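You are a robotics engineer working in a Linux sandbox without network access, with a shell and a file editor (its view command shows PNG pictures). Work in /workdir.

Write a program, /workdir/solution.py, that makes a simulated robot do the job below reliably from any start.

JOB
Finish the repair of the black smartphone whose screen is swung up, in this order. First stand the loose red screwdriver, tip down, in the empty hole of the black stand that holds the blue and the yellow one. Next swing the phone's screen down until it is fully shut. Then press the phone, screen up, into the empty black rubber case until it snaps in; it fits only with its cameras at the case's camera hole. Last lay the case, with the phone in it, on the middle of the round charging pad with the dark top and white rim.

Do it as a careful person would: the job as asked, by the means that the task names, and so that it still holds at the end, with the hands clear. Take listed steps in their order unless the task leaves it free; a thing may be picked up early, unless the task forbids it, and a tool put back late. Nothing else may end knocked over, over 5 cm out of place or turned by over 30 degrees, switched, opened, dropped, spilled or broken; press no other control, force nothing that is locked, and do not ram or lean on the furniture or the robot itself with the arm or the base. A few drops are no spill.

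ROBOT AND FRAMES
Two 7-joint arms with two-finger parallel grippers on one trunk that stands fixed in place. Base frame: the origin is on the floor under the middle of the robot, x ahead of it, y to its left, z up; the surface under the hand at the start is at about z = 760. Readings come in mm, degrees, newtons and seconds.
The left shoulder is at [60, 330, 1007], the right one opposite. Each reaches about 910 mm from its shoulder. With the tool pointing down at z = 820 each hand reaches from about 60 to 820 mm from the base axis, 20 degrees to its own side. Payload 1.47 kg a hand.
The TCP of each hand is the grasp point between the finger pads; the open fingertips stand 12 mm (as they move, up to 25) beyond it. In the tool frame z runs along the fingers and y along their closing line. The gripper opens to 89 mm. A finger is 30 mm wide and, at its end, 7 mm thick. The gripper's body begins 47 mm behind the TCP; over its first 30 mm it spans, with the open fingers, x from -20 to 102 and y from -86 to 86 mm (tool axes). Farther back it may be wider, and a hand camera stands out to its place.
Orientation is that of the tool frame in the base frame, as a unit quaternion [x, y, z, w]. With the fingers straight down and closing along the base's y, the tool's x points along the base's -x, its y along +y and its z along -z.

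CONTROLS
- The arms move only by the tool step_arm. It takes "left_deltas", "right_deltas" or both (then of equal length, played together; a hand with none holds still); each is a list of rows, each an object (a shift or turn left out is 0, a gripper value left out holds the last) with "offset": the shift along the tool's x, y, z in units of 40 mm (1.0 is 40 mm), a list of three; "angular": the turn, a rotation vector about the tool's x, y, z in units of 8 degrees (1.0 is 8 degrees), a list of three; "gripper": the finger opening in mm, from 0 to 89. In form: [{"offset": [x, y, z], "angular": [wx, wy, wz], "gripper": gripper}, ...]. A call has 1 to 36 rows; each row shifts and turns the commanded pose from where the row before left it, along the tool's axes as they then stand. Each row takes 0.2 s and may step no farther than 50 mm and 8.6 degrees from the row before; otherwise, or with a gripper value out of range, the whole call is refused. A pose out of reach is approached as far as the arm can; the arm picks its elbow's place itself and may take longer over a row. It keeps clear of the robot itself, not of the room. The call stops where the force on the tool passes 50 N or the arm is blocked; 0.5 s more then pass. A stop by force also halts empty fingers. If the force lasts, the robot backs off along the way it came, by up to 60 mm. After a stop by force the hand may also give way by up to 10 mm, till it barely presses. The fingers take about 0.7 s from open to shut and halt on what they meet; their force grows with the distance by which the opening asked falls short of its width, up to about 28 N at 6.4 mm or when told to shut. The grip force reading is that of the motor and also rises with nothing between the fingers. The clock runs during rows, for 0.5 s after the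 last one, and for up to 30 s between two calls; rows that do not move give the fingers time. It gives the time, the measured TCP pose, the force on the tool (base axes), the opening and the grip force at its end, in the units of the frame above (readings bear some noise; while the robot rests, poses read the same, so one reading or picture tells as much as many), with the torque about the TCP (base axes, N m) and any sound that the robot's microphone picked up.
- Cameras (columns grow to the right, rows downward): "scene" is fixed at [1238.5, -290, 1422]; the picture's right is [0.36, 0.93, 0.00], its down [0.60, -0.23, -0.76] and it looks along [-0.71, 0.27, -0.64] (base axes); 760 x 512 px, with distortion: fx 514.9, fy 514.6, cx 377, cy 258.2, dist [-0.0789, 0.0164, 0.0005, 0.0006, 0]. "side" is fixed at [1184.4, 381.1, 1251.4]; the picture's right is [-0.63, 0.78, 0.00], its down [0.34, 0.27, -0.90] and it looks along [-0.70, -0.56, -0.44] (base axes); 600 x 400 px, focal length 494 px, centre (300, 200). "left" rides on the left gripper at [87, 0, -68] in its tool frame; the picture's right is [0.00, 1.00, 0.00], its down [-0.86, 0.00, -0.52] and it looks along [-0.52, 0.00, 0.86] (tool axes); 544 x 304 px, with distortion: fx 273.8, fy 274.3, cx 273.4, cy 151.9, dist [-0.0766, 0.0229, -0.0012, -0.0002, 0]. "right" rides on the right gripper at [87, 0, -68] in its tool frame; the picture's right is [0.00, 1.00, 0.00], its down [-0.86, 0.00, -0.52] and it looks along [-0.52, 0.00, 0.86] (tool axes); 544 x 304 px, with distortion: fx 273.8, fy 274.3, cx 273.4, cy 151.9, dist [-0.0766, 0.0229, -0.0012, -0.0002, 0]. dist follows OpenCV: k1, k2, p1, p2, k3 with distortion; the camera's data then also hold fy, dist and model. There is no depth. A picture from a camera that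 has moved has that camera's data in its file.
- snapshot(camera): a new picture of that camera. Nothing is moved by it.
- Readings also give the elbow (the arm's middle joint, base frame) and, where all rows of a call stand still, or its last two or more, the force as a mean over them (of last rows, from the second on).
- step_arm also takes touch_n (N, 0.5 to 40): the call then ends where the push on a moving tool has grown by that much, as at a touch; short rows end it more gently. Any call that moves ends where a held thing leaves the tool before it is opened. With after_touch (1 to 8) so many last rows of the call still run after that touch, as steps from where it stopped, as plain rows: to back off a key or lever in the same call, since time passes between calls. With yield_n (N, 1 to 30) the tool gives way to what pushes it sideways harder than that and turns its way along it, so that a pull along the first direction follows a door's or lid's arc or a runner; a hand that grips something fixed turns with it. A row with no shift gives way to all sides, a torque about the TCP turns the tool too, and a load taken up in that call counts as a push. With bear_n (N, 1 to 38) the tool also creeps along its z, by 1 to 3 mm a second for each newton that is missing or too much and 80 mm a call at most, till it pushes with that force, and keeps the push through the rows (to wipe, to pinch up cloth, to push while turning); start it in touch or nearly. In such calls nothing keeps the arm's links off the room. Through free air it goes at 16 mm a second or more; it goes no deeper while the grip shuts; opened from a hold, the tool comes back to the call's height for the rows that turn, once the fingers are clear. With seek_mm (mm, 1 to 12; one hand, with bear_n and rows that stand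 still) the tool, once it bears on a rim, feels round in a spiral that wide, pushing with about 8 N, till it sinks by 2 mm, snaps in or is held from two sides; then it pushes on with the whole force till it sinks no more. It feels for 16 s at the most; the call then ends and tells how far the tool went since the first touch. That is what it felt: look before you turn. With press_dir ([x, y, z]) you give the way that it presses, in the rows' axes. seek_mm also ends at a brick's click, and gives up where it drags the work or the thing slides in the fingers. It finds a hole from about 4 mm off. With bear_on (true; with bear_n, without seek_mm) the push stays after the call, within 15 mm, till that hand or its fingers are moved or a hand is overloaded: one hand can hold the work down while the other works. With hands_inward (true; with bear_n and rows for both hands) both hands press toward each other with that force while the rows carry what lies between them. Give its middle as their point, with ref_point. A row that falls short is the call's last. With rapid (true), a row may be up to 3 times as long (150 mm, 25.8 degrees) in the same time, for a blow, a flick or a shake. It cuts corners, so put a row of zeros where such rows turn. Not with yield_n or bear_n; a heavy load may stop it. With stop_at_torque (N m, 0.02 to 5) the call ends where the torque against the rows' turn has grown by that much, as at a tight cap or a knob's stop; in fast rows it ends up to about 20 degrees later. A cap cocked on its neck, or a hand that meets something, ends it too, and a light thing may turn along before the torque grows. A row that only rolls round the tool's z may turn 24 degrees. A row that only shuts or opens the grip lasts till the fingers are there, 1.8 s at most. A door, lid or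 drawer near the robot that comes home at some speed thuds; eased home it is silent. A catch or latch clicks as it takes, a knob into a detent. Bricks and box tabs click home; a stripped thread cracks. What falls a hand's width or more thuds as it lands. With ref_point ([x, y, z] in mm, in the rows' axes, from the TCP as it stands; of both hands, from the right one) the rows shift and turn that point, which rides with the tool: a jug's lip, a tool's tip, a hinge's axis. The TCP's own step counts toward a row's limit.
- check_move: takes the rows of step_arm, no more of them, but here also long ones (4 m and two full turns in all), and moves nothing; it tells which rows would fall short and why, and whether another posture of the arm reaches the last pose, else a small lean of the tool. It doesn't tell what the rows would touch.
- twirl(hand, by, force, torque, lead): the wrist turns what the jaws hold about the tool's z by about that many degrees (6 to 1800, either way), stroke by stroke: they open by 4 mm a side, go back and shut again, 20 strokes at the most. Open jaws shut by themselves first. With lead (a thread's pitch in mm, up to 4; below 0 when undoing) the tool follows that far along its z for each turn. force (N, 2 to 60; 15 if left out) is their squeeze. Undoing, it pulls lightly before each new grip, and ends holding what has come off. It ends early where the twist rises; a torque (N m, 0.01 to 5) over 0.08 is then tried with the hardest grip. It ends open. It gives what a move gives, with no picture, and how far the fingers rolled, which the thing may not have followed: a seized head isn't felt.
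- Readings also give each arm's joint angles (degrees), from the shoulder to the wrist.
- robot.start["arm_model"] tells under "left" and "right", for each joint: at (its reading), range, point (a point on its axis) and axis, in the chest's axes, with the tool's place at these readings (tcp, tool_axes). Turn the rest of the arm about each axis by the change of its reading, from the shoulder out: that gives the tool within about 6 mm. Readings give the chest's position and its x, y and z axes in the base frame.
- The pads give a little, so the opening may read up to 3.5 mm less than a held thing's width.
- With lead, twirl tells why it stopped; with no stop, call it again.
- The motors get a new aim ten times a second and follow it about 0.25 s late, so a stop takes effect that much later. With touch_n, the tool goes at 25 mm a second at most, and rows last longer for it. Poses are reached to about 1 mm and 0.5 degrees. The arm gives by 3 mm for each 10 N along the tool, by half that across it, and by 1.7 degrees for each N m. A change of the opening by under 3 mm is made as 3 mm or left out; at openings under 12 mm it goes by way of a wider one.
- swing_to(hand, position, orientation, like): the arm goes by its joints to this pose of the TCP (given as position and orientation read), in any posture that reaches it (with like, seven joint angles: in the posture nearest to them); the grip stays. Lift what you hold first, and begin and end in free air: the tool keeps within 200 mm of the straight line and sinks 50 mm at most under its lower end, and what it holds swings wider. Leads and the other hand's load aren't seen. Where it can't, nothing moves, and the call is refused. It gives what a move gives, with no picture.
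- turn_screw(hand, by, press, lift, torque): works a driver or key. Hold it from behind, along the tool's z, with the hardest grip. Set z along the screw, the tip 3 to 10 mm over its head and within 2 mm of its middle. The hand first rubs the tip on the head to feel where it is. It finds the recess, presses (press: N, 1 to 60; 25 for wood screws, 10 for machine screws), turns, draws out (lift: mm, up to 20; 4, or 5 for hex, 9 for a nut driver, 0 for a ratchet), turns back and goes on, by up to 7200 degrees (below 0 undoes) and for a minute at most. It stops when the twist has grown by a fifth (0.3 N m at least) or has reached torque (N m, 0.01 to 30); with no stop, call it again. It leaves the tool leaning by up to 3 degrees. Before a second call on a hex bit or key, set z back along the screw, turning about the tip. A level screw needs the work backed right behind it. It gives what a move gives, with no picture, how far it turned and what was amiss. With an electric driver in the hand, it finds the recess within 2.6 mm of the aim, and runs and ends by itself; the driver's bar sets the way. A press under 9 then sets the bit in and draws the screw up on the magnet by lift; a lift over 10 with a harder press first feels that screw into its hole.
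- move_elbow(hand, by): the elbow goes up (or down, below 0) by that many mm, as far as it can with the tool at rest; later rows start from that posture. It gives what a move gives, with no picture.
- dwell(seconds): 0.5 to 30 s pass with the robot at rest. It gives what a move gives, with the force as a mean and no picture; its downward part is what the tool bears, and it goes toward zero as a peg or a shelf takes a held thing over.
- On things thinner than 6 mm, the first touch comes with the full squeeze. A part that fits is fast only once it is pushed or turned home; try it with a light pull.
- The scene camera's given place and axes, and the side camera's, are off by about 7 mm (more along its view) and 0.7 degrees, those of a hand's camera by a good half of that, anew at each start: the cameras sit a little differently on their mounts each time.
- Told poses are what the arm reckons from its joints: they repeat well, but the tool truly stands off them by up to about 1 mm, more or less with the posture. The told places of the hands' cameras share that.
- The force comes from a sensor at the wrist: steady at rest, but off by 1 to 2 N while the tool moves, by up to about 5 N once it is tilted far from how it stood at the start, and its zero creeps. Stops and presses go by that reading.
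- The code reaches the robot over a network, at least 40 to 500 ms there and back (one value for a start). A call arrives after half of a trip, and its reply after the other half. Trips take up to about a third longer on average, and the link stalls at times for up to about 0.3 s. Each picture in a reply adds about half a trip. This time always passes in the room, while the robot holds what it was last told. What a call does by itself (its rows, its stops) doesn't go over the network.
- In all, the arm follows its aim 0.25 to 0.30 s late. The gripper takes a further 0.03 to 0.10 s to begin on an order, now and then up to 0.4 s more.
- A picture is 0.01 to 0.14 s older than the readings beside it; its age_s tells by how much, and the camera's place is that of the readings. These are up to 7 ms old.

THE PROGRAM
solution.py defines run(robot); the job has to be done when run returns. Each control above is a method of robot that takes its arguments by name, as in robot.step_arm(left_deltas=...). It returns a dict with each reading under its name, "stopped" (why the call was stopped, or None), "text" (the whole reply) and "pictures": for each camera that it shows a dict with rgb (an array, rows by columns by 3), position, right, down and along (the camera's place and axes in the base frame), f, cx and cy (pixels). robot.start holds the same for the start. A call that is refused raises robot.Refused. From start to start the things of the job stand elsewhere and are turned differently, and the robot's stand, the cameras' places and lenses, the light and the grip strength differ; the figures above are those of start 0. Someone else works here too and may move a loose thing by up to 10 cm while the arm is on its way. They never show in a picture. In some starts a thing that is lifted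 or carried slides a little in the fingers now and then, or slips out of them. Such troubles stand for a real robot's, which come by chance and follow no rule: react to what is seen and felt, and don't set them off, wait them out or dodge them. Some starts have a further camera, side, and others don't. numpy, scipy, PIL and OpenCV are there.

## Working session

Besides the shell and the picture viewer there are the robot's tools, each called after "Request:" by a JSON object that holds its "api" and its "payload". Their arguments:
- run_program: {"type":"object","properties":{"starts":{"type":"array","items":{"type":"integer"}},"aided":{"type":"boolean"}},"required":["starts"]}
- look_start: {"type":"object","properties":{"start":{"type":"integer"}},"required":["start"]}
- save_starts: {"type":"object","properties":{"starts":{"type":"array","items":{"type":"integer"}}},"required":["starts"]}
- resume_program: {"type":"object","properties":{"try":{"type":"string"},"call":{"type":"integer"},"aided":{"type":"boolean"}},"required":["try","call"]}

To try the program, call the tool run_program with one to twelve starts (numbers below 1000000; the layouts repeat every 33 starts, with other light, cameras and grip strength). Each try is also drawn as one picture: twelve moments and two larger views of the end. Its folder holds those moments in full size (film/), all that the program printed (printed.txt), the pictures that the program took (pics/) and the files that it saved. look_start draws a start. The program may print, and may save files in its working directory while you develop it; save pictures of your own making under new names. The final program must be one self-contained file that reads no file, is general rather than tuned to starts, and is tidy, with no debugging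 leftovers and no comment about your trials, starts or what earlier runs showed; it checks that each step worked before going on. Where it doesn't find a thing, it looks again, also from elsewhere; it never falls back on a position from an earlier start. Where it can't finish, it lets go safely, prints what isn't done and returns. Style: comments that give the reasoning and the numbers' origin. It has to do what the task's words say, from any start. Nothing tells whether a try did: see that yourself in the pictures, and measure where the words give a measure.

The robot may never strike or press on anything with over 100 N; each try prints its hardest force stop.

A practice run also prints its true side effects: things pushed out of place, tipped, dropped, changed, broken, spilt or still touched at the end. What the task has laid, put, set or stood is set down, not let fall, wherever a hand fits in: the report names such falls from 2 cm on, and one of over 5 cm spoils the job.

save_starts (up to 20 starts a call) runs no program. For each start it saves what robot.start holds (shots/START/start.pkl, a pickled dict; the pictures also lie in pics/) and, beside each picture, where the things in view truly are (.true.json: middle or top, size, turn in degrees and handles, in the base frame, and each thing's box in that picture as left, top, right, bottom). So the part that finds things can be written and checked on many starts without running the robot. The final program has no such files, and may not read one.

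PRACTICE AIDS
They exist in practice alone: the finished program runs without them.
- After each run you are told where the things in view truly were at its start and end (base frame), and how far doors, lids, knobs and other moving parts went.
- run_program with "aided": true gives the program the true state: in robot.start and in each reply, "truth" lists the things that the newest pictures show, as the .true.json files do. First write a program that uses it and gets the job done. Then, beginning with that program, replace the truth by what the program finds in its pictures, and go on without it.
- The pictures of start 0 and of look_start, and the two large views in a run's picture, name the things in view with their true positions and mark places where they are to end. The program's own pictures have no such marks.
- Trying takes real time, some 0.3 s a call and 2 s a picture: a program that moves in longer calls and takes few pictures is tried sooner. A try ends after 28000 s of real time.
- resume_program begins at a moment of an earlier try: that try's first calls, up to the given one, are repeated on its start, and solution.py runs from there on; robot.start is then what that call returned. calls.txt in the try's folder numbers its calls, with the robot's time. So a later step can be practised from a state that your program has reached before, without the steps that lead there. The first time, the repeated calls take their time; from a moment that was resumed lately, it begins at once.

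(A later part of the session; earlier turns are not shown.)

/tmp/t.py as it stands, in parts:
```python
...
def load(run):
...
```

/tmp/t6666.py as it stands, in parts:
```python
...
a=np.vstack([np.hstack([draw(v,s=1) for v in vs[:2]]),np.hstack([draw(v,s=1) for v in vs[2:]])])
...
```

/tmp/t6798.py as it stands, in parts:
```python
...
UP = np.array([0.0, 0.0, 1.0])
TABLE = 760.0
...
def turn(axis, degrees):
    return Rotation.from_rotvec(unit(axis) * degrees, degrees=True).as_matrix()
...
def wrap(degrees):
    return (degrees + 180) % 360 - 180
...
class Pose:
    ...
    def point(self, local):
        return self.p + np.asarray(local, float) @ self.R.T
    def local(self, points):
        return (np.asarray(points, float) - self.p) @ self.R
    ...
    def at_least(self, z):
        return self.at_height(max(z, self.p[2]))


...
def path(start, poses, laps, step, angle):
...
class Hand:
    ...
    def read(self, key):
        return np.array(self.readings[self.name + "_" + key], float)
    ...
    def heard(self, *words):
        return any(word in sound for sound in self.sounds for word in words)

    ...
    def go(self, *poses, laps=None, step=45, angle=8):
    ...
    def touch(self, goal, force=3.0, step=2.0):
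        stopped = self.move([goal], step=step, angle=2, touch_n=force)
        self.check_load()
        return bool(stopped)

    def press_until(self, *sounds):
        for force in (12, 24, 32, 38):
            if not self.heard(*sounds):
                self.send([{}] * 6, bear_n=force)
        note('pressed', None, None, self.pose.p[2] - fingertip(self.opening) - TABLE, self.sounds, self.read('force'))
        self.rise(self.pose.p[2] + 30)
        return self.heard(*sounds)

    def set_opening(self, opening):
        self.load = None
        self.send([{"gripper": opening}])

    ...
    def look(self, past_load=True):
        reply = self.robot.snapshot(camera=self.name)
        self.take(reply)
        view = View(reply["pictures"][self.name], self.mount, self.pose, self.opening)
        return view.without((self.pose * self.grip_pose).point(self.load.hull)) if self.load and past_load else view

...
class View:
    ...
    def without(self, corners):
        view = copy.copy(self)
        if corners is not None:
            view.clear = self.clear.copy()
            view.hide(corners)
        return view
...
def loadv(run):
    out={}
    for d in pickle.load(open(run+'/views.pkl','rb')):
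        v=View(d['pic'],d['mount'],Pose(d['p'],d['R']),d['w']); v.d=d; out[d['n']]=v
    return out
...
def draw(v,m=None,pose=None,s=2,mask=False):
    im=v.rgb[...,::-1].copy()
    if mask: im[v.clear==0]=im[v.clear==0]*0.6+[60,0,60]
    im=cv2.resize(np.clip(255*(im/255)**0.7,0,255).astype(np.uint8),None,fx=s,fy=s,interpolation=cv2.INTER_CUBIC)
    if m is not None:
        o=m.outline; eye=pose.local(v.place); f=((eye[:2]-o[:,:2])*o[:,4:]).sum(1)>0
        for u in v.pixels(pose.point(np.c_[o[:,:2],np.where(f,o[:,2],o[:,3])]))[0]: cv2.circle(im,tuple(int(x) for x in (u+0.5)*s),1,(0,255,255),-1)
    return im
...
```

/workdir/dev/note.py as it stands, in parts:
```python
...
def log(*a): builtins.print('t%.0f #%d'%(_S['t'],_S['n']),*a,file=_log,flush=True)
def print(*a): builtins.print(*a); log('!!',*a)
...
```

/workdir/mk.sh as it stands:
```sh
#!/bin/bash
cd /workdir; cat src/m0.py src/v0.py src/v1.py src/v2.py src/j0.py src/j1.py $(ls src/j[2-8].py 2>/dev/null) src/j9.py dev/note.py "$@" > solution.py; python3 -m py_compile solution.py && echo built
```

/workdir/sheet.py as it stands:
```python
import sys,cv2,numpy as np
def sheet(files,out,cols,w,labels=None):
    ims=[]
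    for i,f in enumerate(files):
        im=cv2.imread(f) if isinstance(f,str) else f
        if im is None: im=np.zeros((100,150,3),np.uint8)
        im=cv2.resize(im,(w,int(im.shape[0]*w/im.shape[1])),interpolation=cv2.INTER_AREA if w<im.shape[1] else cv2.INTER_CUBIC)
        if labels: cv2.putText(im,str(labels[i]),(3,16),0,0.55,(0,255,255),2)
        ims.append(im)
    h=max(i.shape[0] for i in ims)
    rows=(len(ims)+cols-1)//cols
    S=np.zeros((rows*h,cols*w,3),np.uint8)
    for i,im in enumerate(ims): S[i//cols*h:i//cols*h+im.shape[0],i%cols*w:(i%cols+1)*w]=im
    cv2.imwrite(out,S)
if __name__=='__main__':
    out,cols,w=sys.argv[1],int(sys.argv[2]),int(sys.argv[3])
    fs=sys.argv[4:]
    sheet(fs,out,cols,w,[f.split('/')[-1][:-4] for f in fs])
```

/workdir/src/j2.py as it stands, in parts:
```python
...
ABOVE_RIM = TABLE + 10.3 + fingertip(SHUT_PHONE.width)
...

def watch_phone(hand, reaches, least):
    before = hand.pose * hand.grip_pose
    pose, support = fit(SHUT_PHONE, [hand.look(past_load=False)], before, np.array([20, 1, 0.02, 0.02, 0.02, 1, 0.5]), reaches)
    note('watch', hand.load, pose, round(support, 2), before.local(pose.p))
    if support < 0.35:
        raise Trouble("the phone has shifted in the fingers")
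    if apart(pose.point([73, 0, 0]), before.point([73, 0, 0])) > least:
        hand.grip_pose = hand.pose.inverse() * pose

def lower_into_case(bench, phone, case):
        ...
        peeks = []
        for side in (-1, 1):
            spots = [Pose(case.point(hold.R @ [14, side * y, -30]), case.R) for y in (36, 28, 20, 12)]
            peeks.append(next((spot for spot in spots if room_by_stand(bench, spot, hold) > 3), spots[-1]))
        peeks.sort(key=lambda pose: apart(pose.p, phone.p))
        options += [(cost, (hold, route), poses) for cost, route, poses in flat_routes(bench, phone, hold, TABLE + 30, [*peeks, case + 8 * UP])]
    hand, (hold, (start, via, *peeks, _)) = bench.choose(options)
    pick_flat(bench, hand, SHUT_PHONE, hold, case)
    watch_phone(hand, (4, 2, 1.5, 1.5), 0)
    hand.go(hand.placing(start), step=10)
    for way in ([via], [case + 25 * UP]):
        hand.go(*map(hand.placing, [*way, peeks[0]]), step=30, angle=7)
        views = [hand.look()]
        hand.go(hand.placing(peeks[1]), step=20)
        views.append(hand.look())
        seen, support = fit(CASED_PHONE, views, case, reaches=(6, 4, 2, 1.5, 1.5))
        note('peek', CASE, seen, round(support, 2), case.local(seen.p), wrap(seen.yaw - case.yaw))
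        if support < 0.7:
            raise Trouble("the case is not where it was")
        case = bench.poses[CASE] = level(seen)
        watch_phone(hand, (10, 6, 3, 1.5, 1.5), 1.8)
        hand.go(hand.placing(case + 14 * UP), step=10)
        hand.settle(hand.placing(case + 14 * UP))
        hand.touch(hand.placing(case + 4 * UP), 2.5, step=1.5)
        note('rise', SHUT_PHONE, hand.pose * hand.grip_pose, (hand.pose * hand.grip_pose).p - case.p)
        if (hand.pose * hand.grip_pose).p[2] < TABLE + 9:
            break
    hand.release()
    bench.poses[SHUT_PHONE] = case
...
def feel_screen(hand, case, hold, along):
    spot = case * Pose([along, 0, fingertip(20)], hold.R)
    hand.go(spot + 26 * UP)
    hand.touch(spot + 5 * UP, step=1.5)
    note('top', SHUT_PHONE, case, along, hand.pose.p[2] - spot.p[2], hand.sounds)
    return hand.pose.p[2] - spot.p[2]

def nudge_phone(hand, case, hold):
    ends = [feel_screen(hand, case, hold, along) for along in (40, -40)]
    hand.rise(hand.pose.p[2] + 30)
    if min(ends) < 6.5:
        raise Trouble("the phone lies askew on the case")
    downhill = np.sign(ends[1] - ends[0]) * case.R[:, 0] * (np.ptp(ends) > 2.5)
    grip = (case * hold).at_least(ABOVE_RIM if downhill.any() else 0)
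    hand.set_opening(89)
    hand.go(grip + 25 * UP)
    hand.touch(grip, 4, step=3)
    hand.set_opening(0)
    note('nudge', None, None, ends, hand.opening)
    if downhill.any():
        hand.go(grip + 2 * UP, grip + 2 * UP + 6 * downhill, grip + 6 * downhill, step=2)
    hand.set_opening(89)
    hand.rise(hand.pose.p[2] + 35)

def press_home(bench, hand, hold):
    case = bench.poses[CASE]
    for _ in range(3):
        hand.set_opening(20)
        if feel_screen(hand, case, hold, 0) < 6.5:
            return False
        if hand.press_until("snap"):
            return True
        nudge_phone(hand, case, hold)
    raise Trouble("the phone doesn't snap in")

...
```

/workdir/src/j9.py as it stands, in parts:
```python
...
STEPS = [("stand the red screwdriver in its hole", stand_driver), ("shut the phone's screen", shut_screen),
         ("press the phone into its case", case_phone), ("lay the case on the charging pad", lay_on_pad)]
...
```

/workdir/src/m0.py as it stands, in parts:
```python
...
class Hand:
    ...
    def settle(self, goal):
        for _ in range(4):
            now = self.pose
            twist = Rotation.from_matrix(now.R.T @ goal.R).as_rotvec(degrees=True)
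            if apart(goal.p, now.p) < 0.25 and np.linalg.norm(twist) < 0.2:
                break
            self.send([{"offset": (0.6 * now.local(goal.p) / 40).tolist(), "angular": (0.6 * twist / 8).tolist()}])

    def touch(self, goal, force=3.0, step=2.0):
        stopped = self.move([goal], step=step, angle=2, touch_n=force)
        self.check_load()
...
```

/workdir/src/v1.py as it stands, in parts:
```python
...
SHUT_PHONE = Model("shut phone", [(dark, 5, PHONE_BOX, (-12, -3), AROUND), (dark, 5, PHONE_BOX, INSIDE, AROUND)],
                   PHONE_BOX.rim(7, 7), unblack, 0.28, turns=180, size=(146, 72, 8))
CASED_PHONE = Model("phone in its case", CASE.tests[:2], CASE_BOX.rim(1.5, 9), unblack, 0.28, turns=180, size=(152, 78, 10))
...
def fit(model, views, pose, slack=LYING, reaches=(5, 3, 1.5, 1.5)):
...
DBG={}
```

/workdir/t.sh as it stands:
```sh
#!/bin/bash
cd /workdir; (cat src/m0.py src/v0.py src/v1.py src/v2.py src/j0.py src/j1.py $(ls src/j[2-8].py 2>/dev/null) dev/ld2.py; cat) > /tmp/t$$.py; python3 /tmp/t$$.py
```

```bash
cd /workdir && cat dev/ld2.py; grep -E " watch shut" runs/0[23]*/log.txt | sed -E 's/  +/ /g; s/\[ /[/g; s/ \]/]/g; s/(watch) [a-z ]+ \[[^]]*\] yaw [-0-9.]+/\1/; s/runs.//; s/.log.txt:t[0-9]*//' | cut -c1-100 | tail -62
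```

```text
import glob,json,sys,os,pickle
sys.path.insert(0,'/workdir')
from sheet import sheet
np.set_printoptions(precision=1, suppress=True, linewidth=170)
def note(*a): pass
def loadv(run):
    out={}
    for d in pickle.load(open(run+'/views.pkl','rb')):
        v=View(d['pic'],d['mount'],Pose(d['p'],d['R']),d['w']); v.d=d; out[d['n']]=v
    return out
_NAMES={'case':('black phone case',180),'phone in its case':('black phone case',180),'open phone':('black smartphone',180),'shut phone':('black smartphone',180),'red screwdriver':('red precision screwdriver',-90),'driver stand':('black driver stand',90),'charging pad':('charging pad',0)}
def true_pose(v,m):
    n,dy=_NAMES[m.name]; t=v.d['truth'][n]; c=np.array(t.get('centre',t.get('top')),float)
    c[2]-={'case':5,'phone in its case':5,'red screwdriver':6,'driver stand':21,'charging pad':10}.get(m.name,3)
    return Pose(c,turn(UP,t['yaw']+dy))
def draw(v,m=None,pose=None,s=2,mask=False):
    im=v.rgb[...,::-1].copy()
    if mask: im[v.clear==0]=im[v.clear==0]*0.6+[60,0,60]
    im=cv2.resize(np.clip(255*(im/255)**0.7,0,255).astype(np.uint8),None,fx=s,fy=s,interpolation=cv2.INTER_CUBIC)
    if m is not None:
        o=m.outline; eye=pose.local(v.place); f=((eye[:2]-o[:,:2])*o[:,4:]).sum(1)>0
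        for u in v.pixels(pose.point(np.c_[o[:,:2],np.where(f,o[:,2],o[:,3])]))[0]: cv2.circle(im,tuple(int(x) for x in (u+0.5)*s),1,(0,255,255),-1)
    return im
def load15(run):
    def pic(f):
        d=json.load(open(f[:-4]+'.json')); d['rgb']=cv2.imread(f)[...,::-1]; return d
    D=json.load(open(run+'/data.json')); M={'left':np.zeros(6),'right':np.zeros(6)}
    fs=[f for f in sorted(glob.glob(run+'/pics/*.png')) if not os.path.basename(f).startswith('000')]
    V=[]
    for h in M:
        d=pic(f'{run}/pics/000_{h}.png'); R=tool(180); v=View(d,M[h],Pose(np.array(d['position'])-R@CAMERA_AT,R),89); v.tag='survey'; v.hand=h; V.append(v)
    for f,(tag,h,p,R,w) in zip(fs,D['tags']):
        v=View(pic(f),M[h],Pose(p,np.array(R)),w); v.tag=tag; v.hand=h; V.append(v)
    for v in V: v.d={'truth':D['truth']}
    for h in M: calibrate([v for v in V if v.tag=='survey' and v.hand==h])
    return V
RUNS=sorted(glob.glob('/workdir/runs/015_*'))
def pairs_of(run):
    """(model, [two views]) for every 'recognise' line with a true pose nearby"""
    import re
    V=loadv(run); ns=sorted(V); out=[]
    M={m.name:m for m in (CASE,SHUT_PHONE,CASED_PHONE,OPEN_PHONE,DRIVER,STAND,PAD)}
    for l in open(run+'/log.txt'):
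        m=re.match(r't\d+ #(\d+) recognise (.*?) \[(.*?)\] yaw (\S+) ERR \[(.*?)\]',l)
        if m:
            n=int(m[1]); e=np.array(m[5].split(),float); p=np.array(m[3].split(),float)
            if np.hypot(*e[:2])<8:
                k=[x for x in ns if x<=n][-2:]; out.append((M[m[2]],[V[x] for x in k],Pose(p,turn(UP,float(m[4]))),n))
    return V,out
025_start20 #93 watch ERR [-0.9 1.3 0.1] -0.1 tilt 0/0 0.91 [-1.2 -1.1 -0.]
025_start3 #209 watch ERR [-1. -0.7 0.] 0.2 tilt 0/-0 1.0 [-0.1 0.3 -0.]
025_start3 #215 watch ERR [-0.1 0.5 -0.4] -0.0 tilt 0/0 0.89 [0.2 -0.6 -0.]
028_start0 #94 watch ERR [0.1 -1. 0.] 0.1 tilt 0/-0 1.0 [1. -0.6 -0.]
028_start0 #100 watch ERR [1.3 -1. -0.7] -0.2 tilt 0/0 0.9 [-1. 0.1 -0.]
028_start0 #111 watch ERR [1. -1.7 -0.8] 0.2 tilt 0/-0 0.9 [-0.9 -0.1 -0.]
028_start2 #92 watch ERR [-0.1 -0.8 0.] 0.4 tilt 0/-0 0.99 [-0.3 -0.8 -0.]
028_start2 #98 watch ERR [1. 1.9 -0.4] 0.6 tilt 0/0 0.67 [-2. 1.7 -0.]
028_start2 #109 watch ERR [1.6 1.6 0.] 0.1 tilt 0/0 0.66 [-0. -0.1 -0.]
028_start6 #92 watch ERR [-0.1 -1.8 -0.] -0.1 tilt 0/-0 0.99 [-0.1 -1.7 -0.]
028_start7 #115 watch ERR [-0.5 0.3 0.] 0.4 tilt 0/0 0.99 [-2.9 1.1 -0.]
028_start7 #139 watch ERR [0.3 -0.4 0.] 0.3 tilt 0/0 0.99 [-1.8 1.2 -0.]
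028_start7 #164 watch ERR [0.7 1.4 0.] -0.0 tilt 0/0 0.96 [-0.8 1.3 -0.]
028_start7 #170 watch ERR [1.1 0.9 -0.] -0.6 tilt 0/-0 0.69 [-0.8 0.8 -0.]
028_start7 #181 watch ERR [1. 0.8 -0.6] -0.5 tilt 0/-0 0.64 [-0.8 1.1 -0.]
031_start11 #57 watch ERR [-1.1 -0.7 0.] 0.2 tilt 0/-0 0.97 [-0.2 0.4 -0.]
031_start11 #91 watch ERR [-1.3 -0.2 0.7] 0.4 tilt 2/0 0.82 [-0.3 1.4 -0.]
031_start11 #97 watch ERR [-1.9 0.4 0.6] -0.4 tilt 2/-0 0.72 [0.2 -0.7 -0.]
031_start11 #108 watch ERR [-0.3 0.2 5.5] -0.7 tilt 0/-0 0.42 [0.5 -1.2 -0.]
031_start12 #57 watch ERR [0.1 -1.8 -0.] -0.4 tilt 0/-0 1.0 [-0. -1.9 -0.]
031_start12 #91 watch ERR [-1.5 -2.7 1.3] 0.2 tilt 11/-2 0.69 [-1.2 -2.5 -0.]
031_start12 #97 watch ERR [-0.7 -1.5 0.8] 0.6 tilt 1/-0 0.58 [-0.4 1. -0.]
031_start12 #108 watch ERR [0.2 -0.8 0.6] -0.1 tilt 1/-0 0.62 [0.3 1.2 -0.]
031_start14 #61 watch ERR [-0.1 -0.7 -0.] 0.4 tilt 0/0 0.99 [-1.2 -0.5 -0.]
031_start4 #62 watch ERR [-1.5 -0.2 0.] -0.5 tilt 0/-0 0.67 [-0.5 -0.3 -0.]
031_start5 #59 watch ERR [0.1 -0.5 0.] 0.1 tilt 0/-0 0.93 [0. -0.5 -0.]
031_start5 #88 watch ERR [10.2 -7.5 -8.] -0.6 tilt 7/0 0.41 [0.2 2.1 0.]
031_start5 #94 watch ERR [0.6 -4.7 -6.4] -0.2 tilt 10/-0 0.58 [-7. -3.3 -0.]
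031_start6 #59 watch ERR [0.1 -1. 0.] 0.1 tilt 0/-0 0.98 [0.5 -1. -0.]
031_start6 #96 watch ERR [-0.6 -1. -0.8] 0.2 tilt 3/1 0.54 [-1.5 0.6 -0.]
031_start6 #102 watch ERR [-1.3 -0.9 -1.7] -0.2 tilt 6/0 0.57 [0.3 0.3 -0.]
031_start6 #113 watch ERR [-1. -1.1 -1.] -0.2 tilt 6/-0 0.56 [0.4 0.6 -0.]
031_start8 #72 watch ERR [-0.9 -0.9 0.] 0.3 tilt 0/-0 0.99 [0.2 0.6 -0.]
031_start8 #78 watch ERR [-2.4 0.7 -0.7] -0.6 tilt 0/-0 0.62 [-1.2 0.1 -0.]
031_start9 #57 watch ERR [-0.5 -1.8 -0.] -0.7 tilt 0/-0 0.65 [-0.9 -1.8 -0.]
031_start9 #93 watch ERR [-1.7 -1.7 0.6] -0.3 tilt 1/0 0.62 [-0.7 -1.7 -0.]
031_start9 #99 watch ERR [-0.4 -0. 0.8] 0.9 tilt 2/-0 0.51 [-0.7 1.1 -0.]
031_start9 #110 watch ERR [-0.6 0.1 0.6] -0.1 tilt 2/-0 0.53 [0.2 0.7 -0.]
032_start11 #58 watch ERR [-1.4 0.2 0.] -0.0 tilt 0/-0 1.0 [1.4 0.8 -0.]
032_start11 #89 watch ERR [-0.9 -0.3 0.4] 0.0 tilt 1/0 0.74 [0.9 0.9 -0.]
032_start11 #95 watch ERR [-0.9 -0.4 0.7] -0.3 tilt 1/-0 0.48 [0.3 -0.1 -0.]
032_start14 #62 watch ERR [0.2 -1.1 0.] 0.1 tilt 0/0 0.99 [-1. -0.8 -0.]
032_start14 #95 watch ERR [-0.4 -0.3 0.9] 0.1 tilt 0/0 0.6 [-0.8 0.7 -0.]
032_start14 #101 watch ERR [-0.1 -0.8 0.7] -0.0 tilt 0/0 0.47 [0.1 0.2 -0.]
032_start16 #60 watch ERR [-0.2 0.5 -0.] 0.1 tilt 0/-0 0.78 [0.3 0.5 -0.]
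032_start16 #96 watch ERR [1.8 -2.3 -0.7] 0.5 tilt 2/0 0.68 [0.6 -2.9 -0.]
032_start16 #102 watch ERR [1.7 -2.8 -0.1] 0.2 tilt 2/-0 0.67 [0. -0.6 0.]
032_start16 #111 watch ERR [3.4 -0.5 -0.3] -0.6 tilt 2/-0 0.47 [2.6 -0.7 -0.]
032_start4 #63 watch ERR [-0.6 -1.1 0.] 0.3 tilt 0/-0 0.86 [-0.2 -0.2 -0.]
032_start4 #96 watch ERR [-0. -1.5 0.1] 0.0 tilt 2/-0 0.67 [-0.1 2.3 -0.]
032_start4 #102 watch ERR [1.8 0.4 2.7] -0.7 tilt 0/0 0.61 [-0. -3. -0.]
032_start4 #113 watch ERR [1.9 0. 2.6] -0.4 tilt 0/0 0.58 [0.1 -0.2 -0.]
032_start5 #60 watch ERR [-1.1 1.3 4.2] 0.4 tilt 0/0 0.66 [-3.7 1.6 -0.]
032_start5 #96 watch ERR [-1.2 -2.4 0.5] -0.3 tilt 10/-2 0.69 [-1. -1.6 -0.]
032_start5 #102 watch ERR [-1. -2.1 -0.1] 0.1 tilt 3/-0 0.63 [0.7 0.8 -0.]
032_start5 #113 watch ERR [-0.9 -2.3 -0.1] 0.9 tilt 4/0 0.65 [0.2 1. -0.]
032_start6 #60 watch ERR [0.2 -0.8 -0.] 0.3 tilt 0/-0 0.96 [0.7 -1.2 -0.]
032_start6 #123 watch ERR [-0.8 -0.9 0.3] -0.2 tilt 0/0 0.51 [-0.5 -0.4 -0.]
032_start6 #129 watch ERR [-0.5 -2.1 -0.4] -0.1 tilt 1/-0 0.27 [-0.4 -0.6 -0.]
032_start6 #159 watch ERR [-1. -0.2 0.5] -0.2 tilt 1/-0 0.53 [-0.5 -0.2 -0.]
032_start6 #165 watch ERR [-0.2 -1.4 -0.2] -0.6 tilt 1/-0 0.39 [-0.4 -0.6 -0.]
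032_start6 #176 watch ERR [-0.2 -1.4 0.2] -0.7 tilt 1/-0 0.4 [-0.5 -0.9 -0.]
```

```bash
cd /workdir && ./t.sh <<'EOF'
ims=[]
for run,n in (('032_start6',129),('032_start16',111),('031_start8',78),('028_start0',100)):
    V=loadv('runs/'+run); v=V[n]; p=Pose(v.d['p'],v.d['R'])*Pose(*v.d['grip'])
    ims.append(draw(v,SHUT_PHONE,p,s=1.5 if 0 else 2)[:, 100:-100])
cv2.imwrite('v/a.png',np.vstack([np.hstack(ims[:2]),np.hstack(ims[2:])]))
EOF
```

```text
(no output)
```

View /workdir/v/a.png

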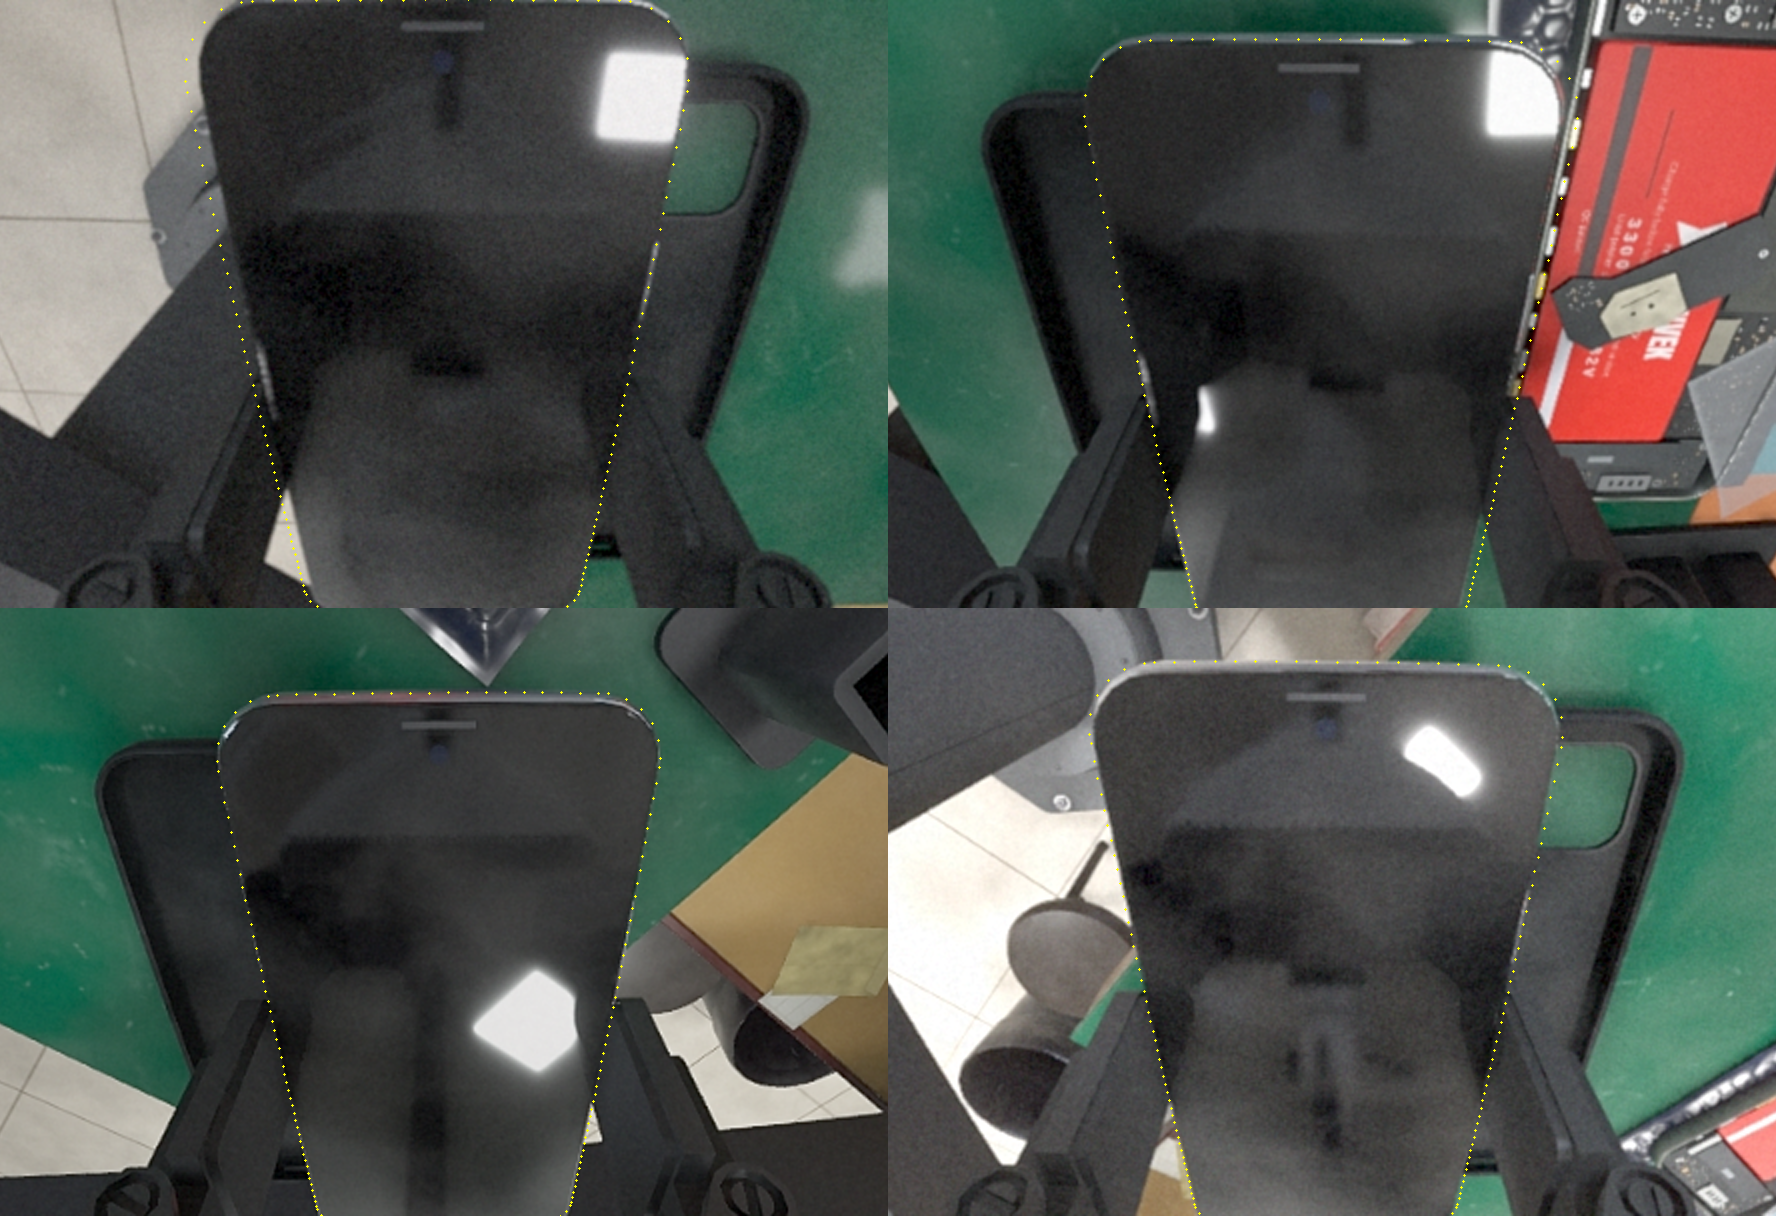

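```bash
cd /workdir && ./t.sh <<'EOF'
import re
for run in sorted(glob.glob('runs/02[58]_*')+glob.glob('runs/03*')):
    if not os.path.exists(run+'/views.pkl'): continue
    V=loadv(run); case=None; out=[]
    for l in open(run+'/log.txt'):
        m=re.match(r't\d+ #(\d+) peek case \[(.*?)\] yaw (\S+)',l)
        if m: case=Pose(np.array(m[2].split(),float),turn(UP,float(m[3])))
        m=re.match(r't\d+ #(\d+) watch shut phone \[(.*?)\] yaw (\S+)',l)
        if m and float(m[2].split()[2])>783 and case:
            v=V[int(m[1])]; before=Pose(v.d['p'],v.d['R'])*Pose(*v.d['grip'])
            t=np.array(v.d['truth']['black smartphone']['centre'],float)
            s='%s #%s true %s'%(run[5:],m[1],before.local(t)[:2])
            for hid in (None,case.point(CASED_PHONE.hull)):
                p,sup=fit(SHUT_PHONE,[v.without(hid)],before,np.array([20,1,.02,.02,.02,1,.5]),(10,6,3,1.5,1.5))
                s+=' | %s %.1f %.2f n%d'%(before.local(p.p)[:2],wrap(p.yaw-before.yaw),sup,len(DBG['sharp']))
            print(s)
EOF
```

```text
025_start1 #120 true [-1.8 -0.4] | [-0.3 -0.2] -0.2 0.61 n84 | [-0.3 -0.1] -0.3 0.85 n58
025_start10 #95 true [ 3.4 -1.1] | [ 0.4 -0.4] -0.1 0.63 n83 | [ 0.4 -0.7] 0.1 0.80 n60
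025_start20 #93 true [ 0.4 -1.2] | [-1.2 -1.1] -0.1 0.91 n84 | [-1.2 -0.9] -0.0 1.00 n59
025_start3 #215 true [-0.2 -0.6] | [ 0.2 -0.6] 0.1 0.89 n83 | [ 0.1 -0.9] 0.0 0.98 n57
028_start0 #100 true [-0.1  1.5] | [-1.   0.1] -0.1 0.90 n88 | [-1.1 -0.1] -0.2 0.98 n64
028_start0 #111 true [0.8 1. ] | [-0.9 -0.1] -0.0 0.90 n88 | [-0.9 -0.3] -0.1 0.98 n63
028_start2 #98 true [0.2 2.1] | [-2.   1.7] 0.1 0.67 n85 | [-2.   1.8] 0.2 0.79 n61
028_start2 #109 true [ 2.2 -0.4] | [-0.  -0.1] 0.0 0.66 n86 | [-0.1 -0. ] 0.1 0.79 n61
028_start7 #170 true [-1.  -0.6] | [-0.8  0.8] -0.2 0.69 n88 | [-0.8  0.8] -0.2 0.95 n64
028_start7 #181 true [-1.  -0.2] | [-0.8  1.1] -0.1 0.64 n88 | [-0.7  1.3] -0.1 0.92 n63
031_start11 #97 true [ 1.6 -2.2] | [ 0.2 -0.7] -0.3 0.72 n78 | [ 0.2 -0.9] -0.4 0.87 n53
031_start11 #108 true [ 0.6 -1.6] | [ 0.5 -1.2] -0.8 0.42 n74 | [ 0.4 -1.5] -0.8 0.53 n52
031_start12 #97 true [-0.8  2.6] | [-0.4  1. ] 0.9 0.58 n79 | [-0.4  1.7] 0.1 0.87 n54
031_start12 #108 true [-0.4  1.7] | [0.3 1.2] -0.6 0.62 n79 | [0.3 1.3] -0.6 0.91 n54
031_start5 #94 true [-11.3  -1.5] | [-7.  -3.3] -0.6 0.58 n66 | [-0.8 -1.2] -1.0 0.12 n48
031_start6 #102 true [ 1.8 -0. ] | [0.3 0.3] -0.6 0.57 n87 | [0.3 0.3] -0.6 0.81 n62
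031_start6 #113 true [1.9 0.6] | [0.4 0.6] -0.4 0.56 n87 | [0.4 0.6] -0.4 0.79 n61
031_start8 #78 true [ 1.2 -0.3] | [-1.2  0.1] -0.2 0.62 n88 | [-1.3  0.3] -0.2 0.71 n62
031_start9 #99 true [-0.5  1.4] | [-0.7  1.1] 0.6 0.51 n78 | [-0.7  1.2] 0.5 0.72 n53
031_start9 #110 true [0.7 1.1] | [0.2 0.7] -0.2 0.53 n78 | [0.2 0.8] -0.3 0.75 n53
032_start11 #95 true [ 1.3 -0.3] | [ 0.3 -0.1] -0.5 0.48 n58 | [-0.3 -0.1] -0.6 0.79 n34
032_start14 #101 true [ 0.  -0.6] | [0.1 0.2] 0.0 0.47 n84 | [ 0.4 -1.4] -1.2 0.75 n60
032_start16 #102 true [0.6 2.6] | [ 0.  -0.6] -0.3 0.67 n82 | [ 1.5 -0.6] -0.4 0.59 n58
032_start16 #111 true [0.4 1.9] | [ 2.6 -0.7] -0.4 0.47 n86 | [-0.2 -0.7] -0.4 0.79 n57
032_start4 #102 true [ 1.  -1.5] | [-0. -3.] -0.5 0.61 n80 | [ 0.2 -2.3] -1.3 0.77 n56
032_start4 #113 true [1.5 1.1] | [ 0.1 -0.2] 0.3 0.58 n79 | [ 0.1 -0.2] 0.3 0.79 n57
032_start5 #102 true [-0.6  2.7] | [0.7 0.8] 0.5 0.63 n83 | [0.6 0.9] 0.6 0.86 n58
032_start5 #113 true [-1.3  3. ] | [0.2 1. ] 0.5 0.65 n84 | [0.1 1.1] 0.7 0.89 n58
032_start6 #129 true [1.5 0.4] | [-0.4 -0.6] -0.4 0.27 n70 | [ 0.5 -1.7] -0.1 0.68 n45
032_start6 #165 true [0.8 0.2] | [-0.4 -0.6] -0.6 0.39 n71 | [-0.3 -0.8] -0.8 0.59 n45
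032_start6 #176 true [ 0.7 -0. ] | [-0.5 -0.9] -0.8 0.40 n71 | [-0.5 -1.1] -1.0 0.56 n44
```

```bash
cd /workdir && cp -r src old/src_032 && python3 - <<'EOF'
import re
p='src/j2.py'; s=open(p).read()
s=s.replace('''def watch_phone(hand, reaches, least):
    before = hand.pose * hand.grip_pose
    pose, support = fit(SHUT_PHONE, [hand.look(past_load=False)], before, np.array([20, 1, 0.02, 0.02, 0.02, 1, 0.5]), reaches)
''','''def watch_phone(hand, case, reaches, least):
    before, view = hand.pose * hand.grip_pose, hand.look(past_load=False).without(case.point(CASED_PHONE.hull))
    pose, support = fit(SHUT_PHONE, [view], before, np.array([20, 1, 0.02, 0.02, 0.02, 1, 0.5]), reaches)
''')
s=s.replace('''    watch_phone(hand, (4, 2, 1.5, 1.5), 0)
''','''    if phone.p[2] < TABLE + 2:
        watch_phone(hand, case, (4, 2, 1.5, 1.5), 0)
''')
s=s.replace("watch_phone(hand, (10, 6, 3, 1.5, 1.5), 1.8)","watch_phone(hand, case, (10, 6, 3, 1.5, 1.5), 1.8)")
s=s.replace('''    grip = (case * hold).at_least(ABOVE_RIM if downhill.any() else 0)
    hand.set_opening(89)
    hand.go(grip + 25 * UP)
    hand.touch(grip, 4, step=3)
    hand.set_opening(0)
''','''    grip = (case * hold).at_least(ABOVE_RIM)
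    hand.set_opening(89)
    hand.go(grip + 25 * UP)
    hand.touch(grip, 4, step=3)
    hand.set_opening(SHUT_PHONE.width - 3)
''')
s=s.replace('''    for _ in range(3):
        hand.set_opening(20)
        if feel_screen(hand, case, hold, 0) < 6.5:
            return False
        if hand.press_until("snap"):
            return True
        nudge_phone(hand, case, hold)
''','''    for _ in range(4):
        hand.set_opening(20)
        height = feel_screen(hand, case, hold, 0)
        if height < 6.5:
            return False
        if (height < 13 or hand.heard("snap")) and hand.press_until("snap"):
            return True
        nudge_phone(hand, case, hold)
''')
open(p,'w').write(s)
EOF
cat > dev/x_off.py <<'EOF'
# deliberate misplacement of the phone over the case
OFFS=[(0,3.5,0),(0,-3,0),(3,3,0),(0,0,3),(-4,-2.5,2),(0,6,0)]
_w=watch_phone; _U={}
def watch_phone(hand,case,reaches,least):
    if least and not _U.get('released'):
        if 'gp' in _U: hand.grip_pose=_U['gp']
        _w(hand,case,reaches,least); _U['gp']=hand.grip_pose
        x,y,a=_U['off']; hand.grip_pose=hand.grip_pose*Pose([-x,-y,0],turn(UP,-a)); log('OFF',x,y,a)
    else: _w(hand,case,reaches,least)
_ph=press_home
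def press_home(*a):
    _U['released']=True; return _ph(*a)
_run0=_run
def _run(robot):
    key=round(robot.start['left_position'][2],1); log('key',key)
    import json
    _U['off']=OFFS[KEYS.index(key)] if key in KEYS else OFFS[0]
    STEPS[0]=('look',check_stand); del STEPS[3]
    _run0(robot)
EOF
ls shots | head -40 | tr '\n' ' '; python3 - <<'EOF'
import pickle
print('KEYS=',[round(pickle.load(open(f'/workdir/shots/{s}/start.pkl','rb'))['left_position'][2],1) for s in (18,19,22,24,26,27)])
EOF
```

```text
0 1 10 11 12 13 14 15 16 17 18 19 2 20 21 22 23 24 25 26 27 28 29 3 30 31 32 33 34 35 36 37 38 39 4 5 6 7 8 9 KEYS= [1085.5, 1054.2, 1052.2, 1065.7, 1028.6, 1085.3]
```

```bash
cd /workdir && sed -i "s/^    STEPS\[0\]=('look',check_stand); del STEPS\[3\]$//" dev/x_off.py && echo "KEYS=[1085.5, 1054.2, 1052.2, 1065.7, 1028.6, 1085.3]" >> dev/x_off.py && ./mk.sh dev/x_off.py
```

```text
built
```

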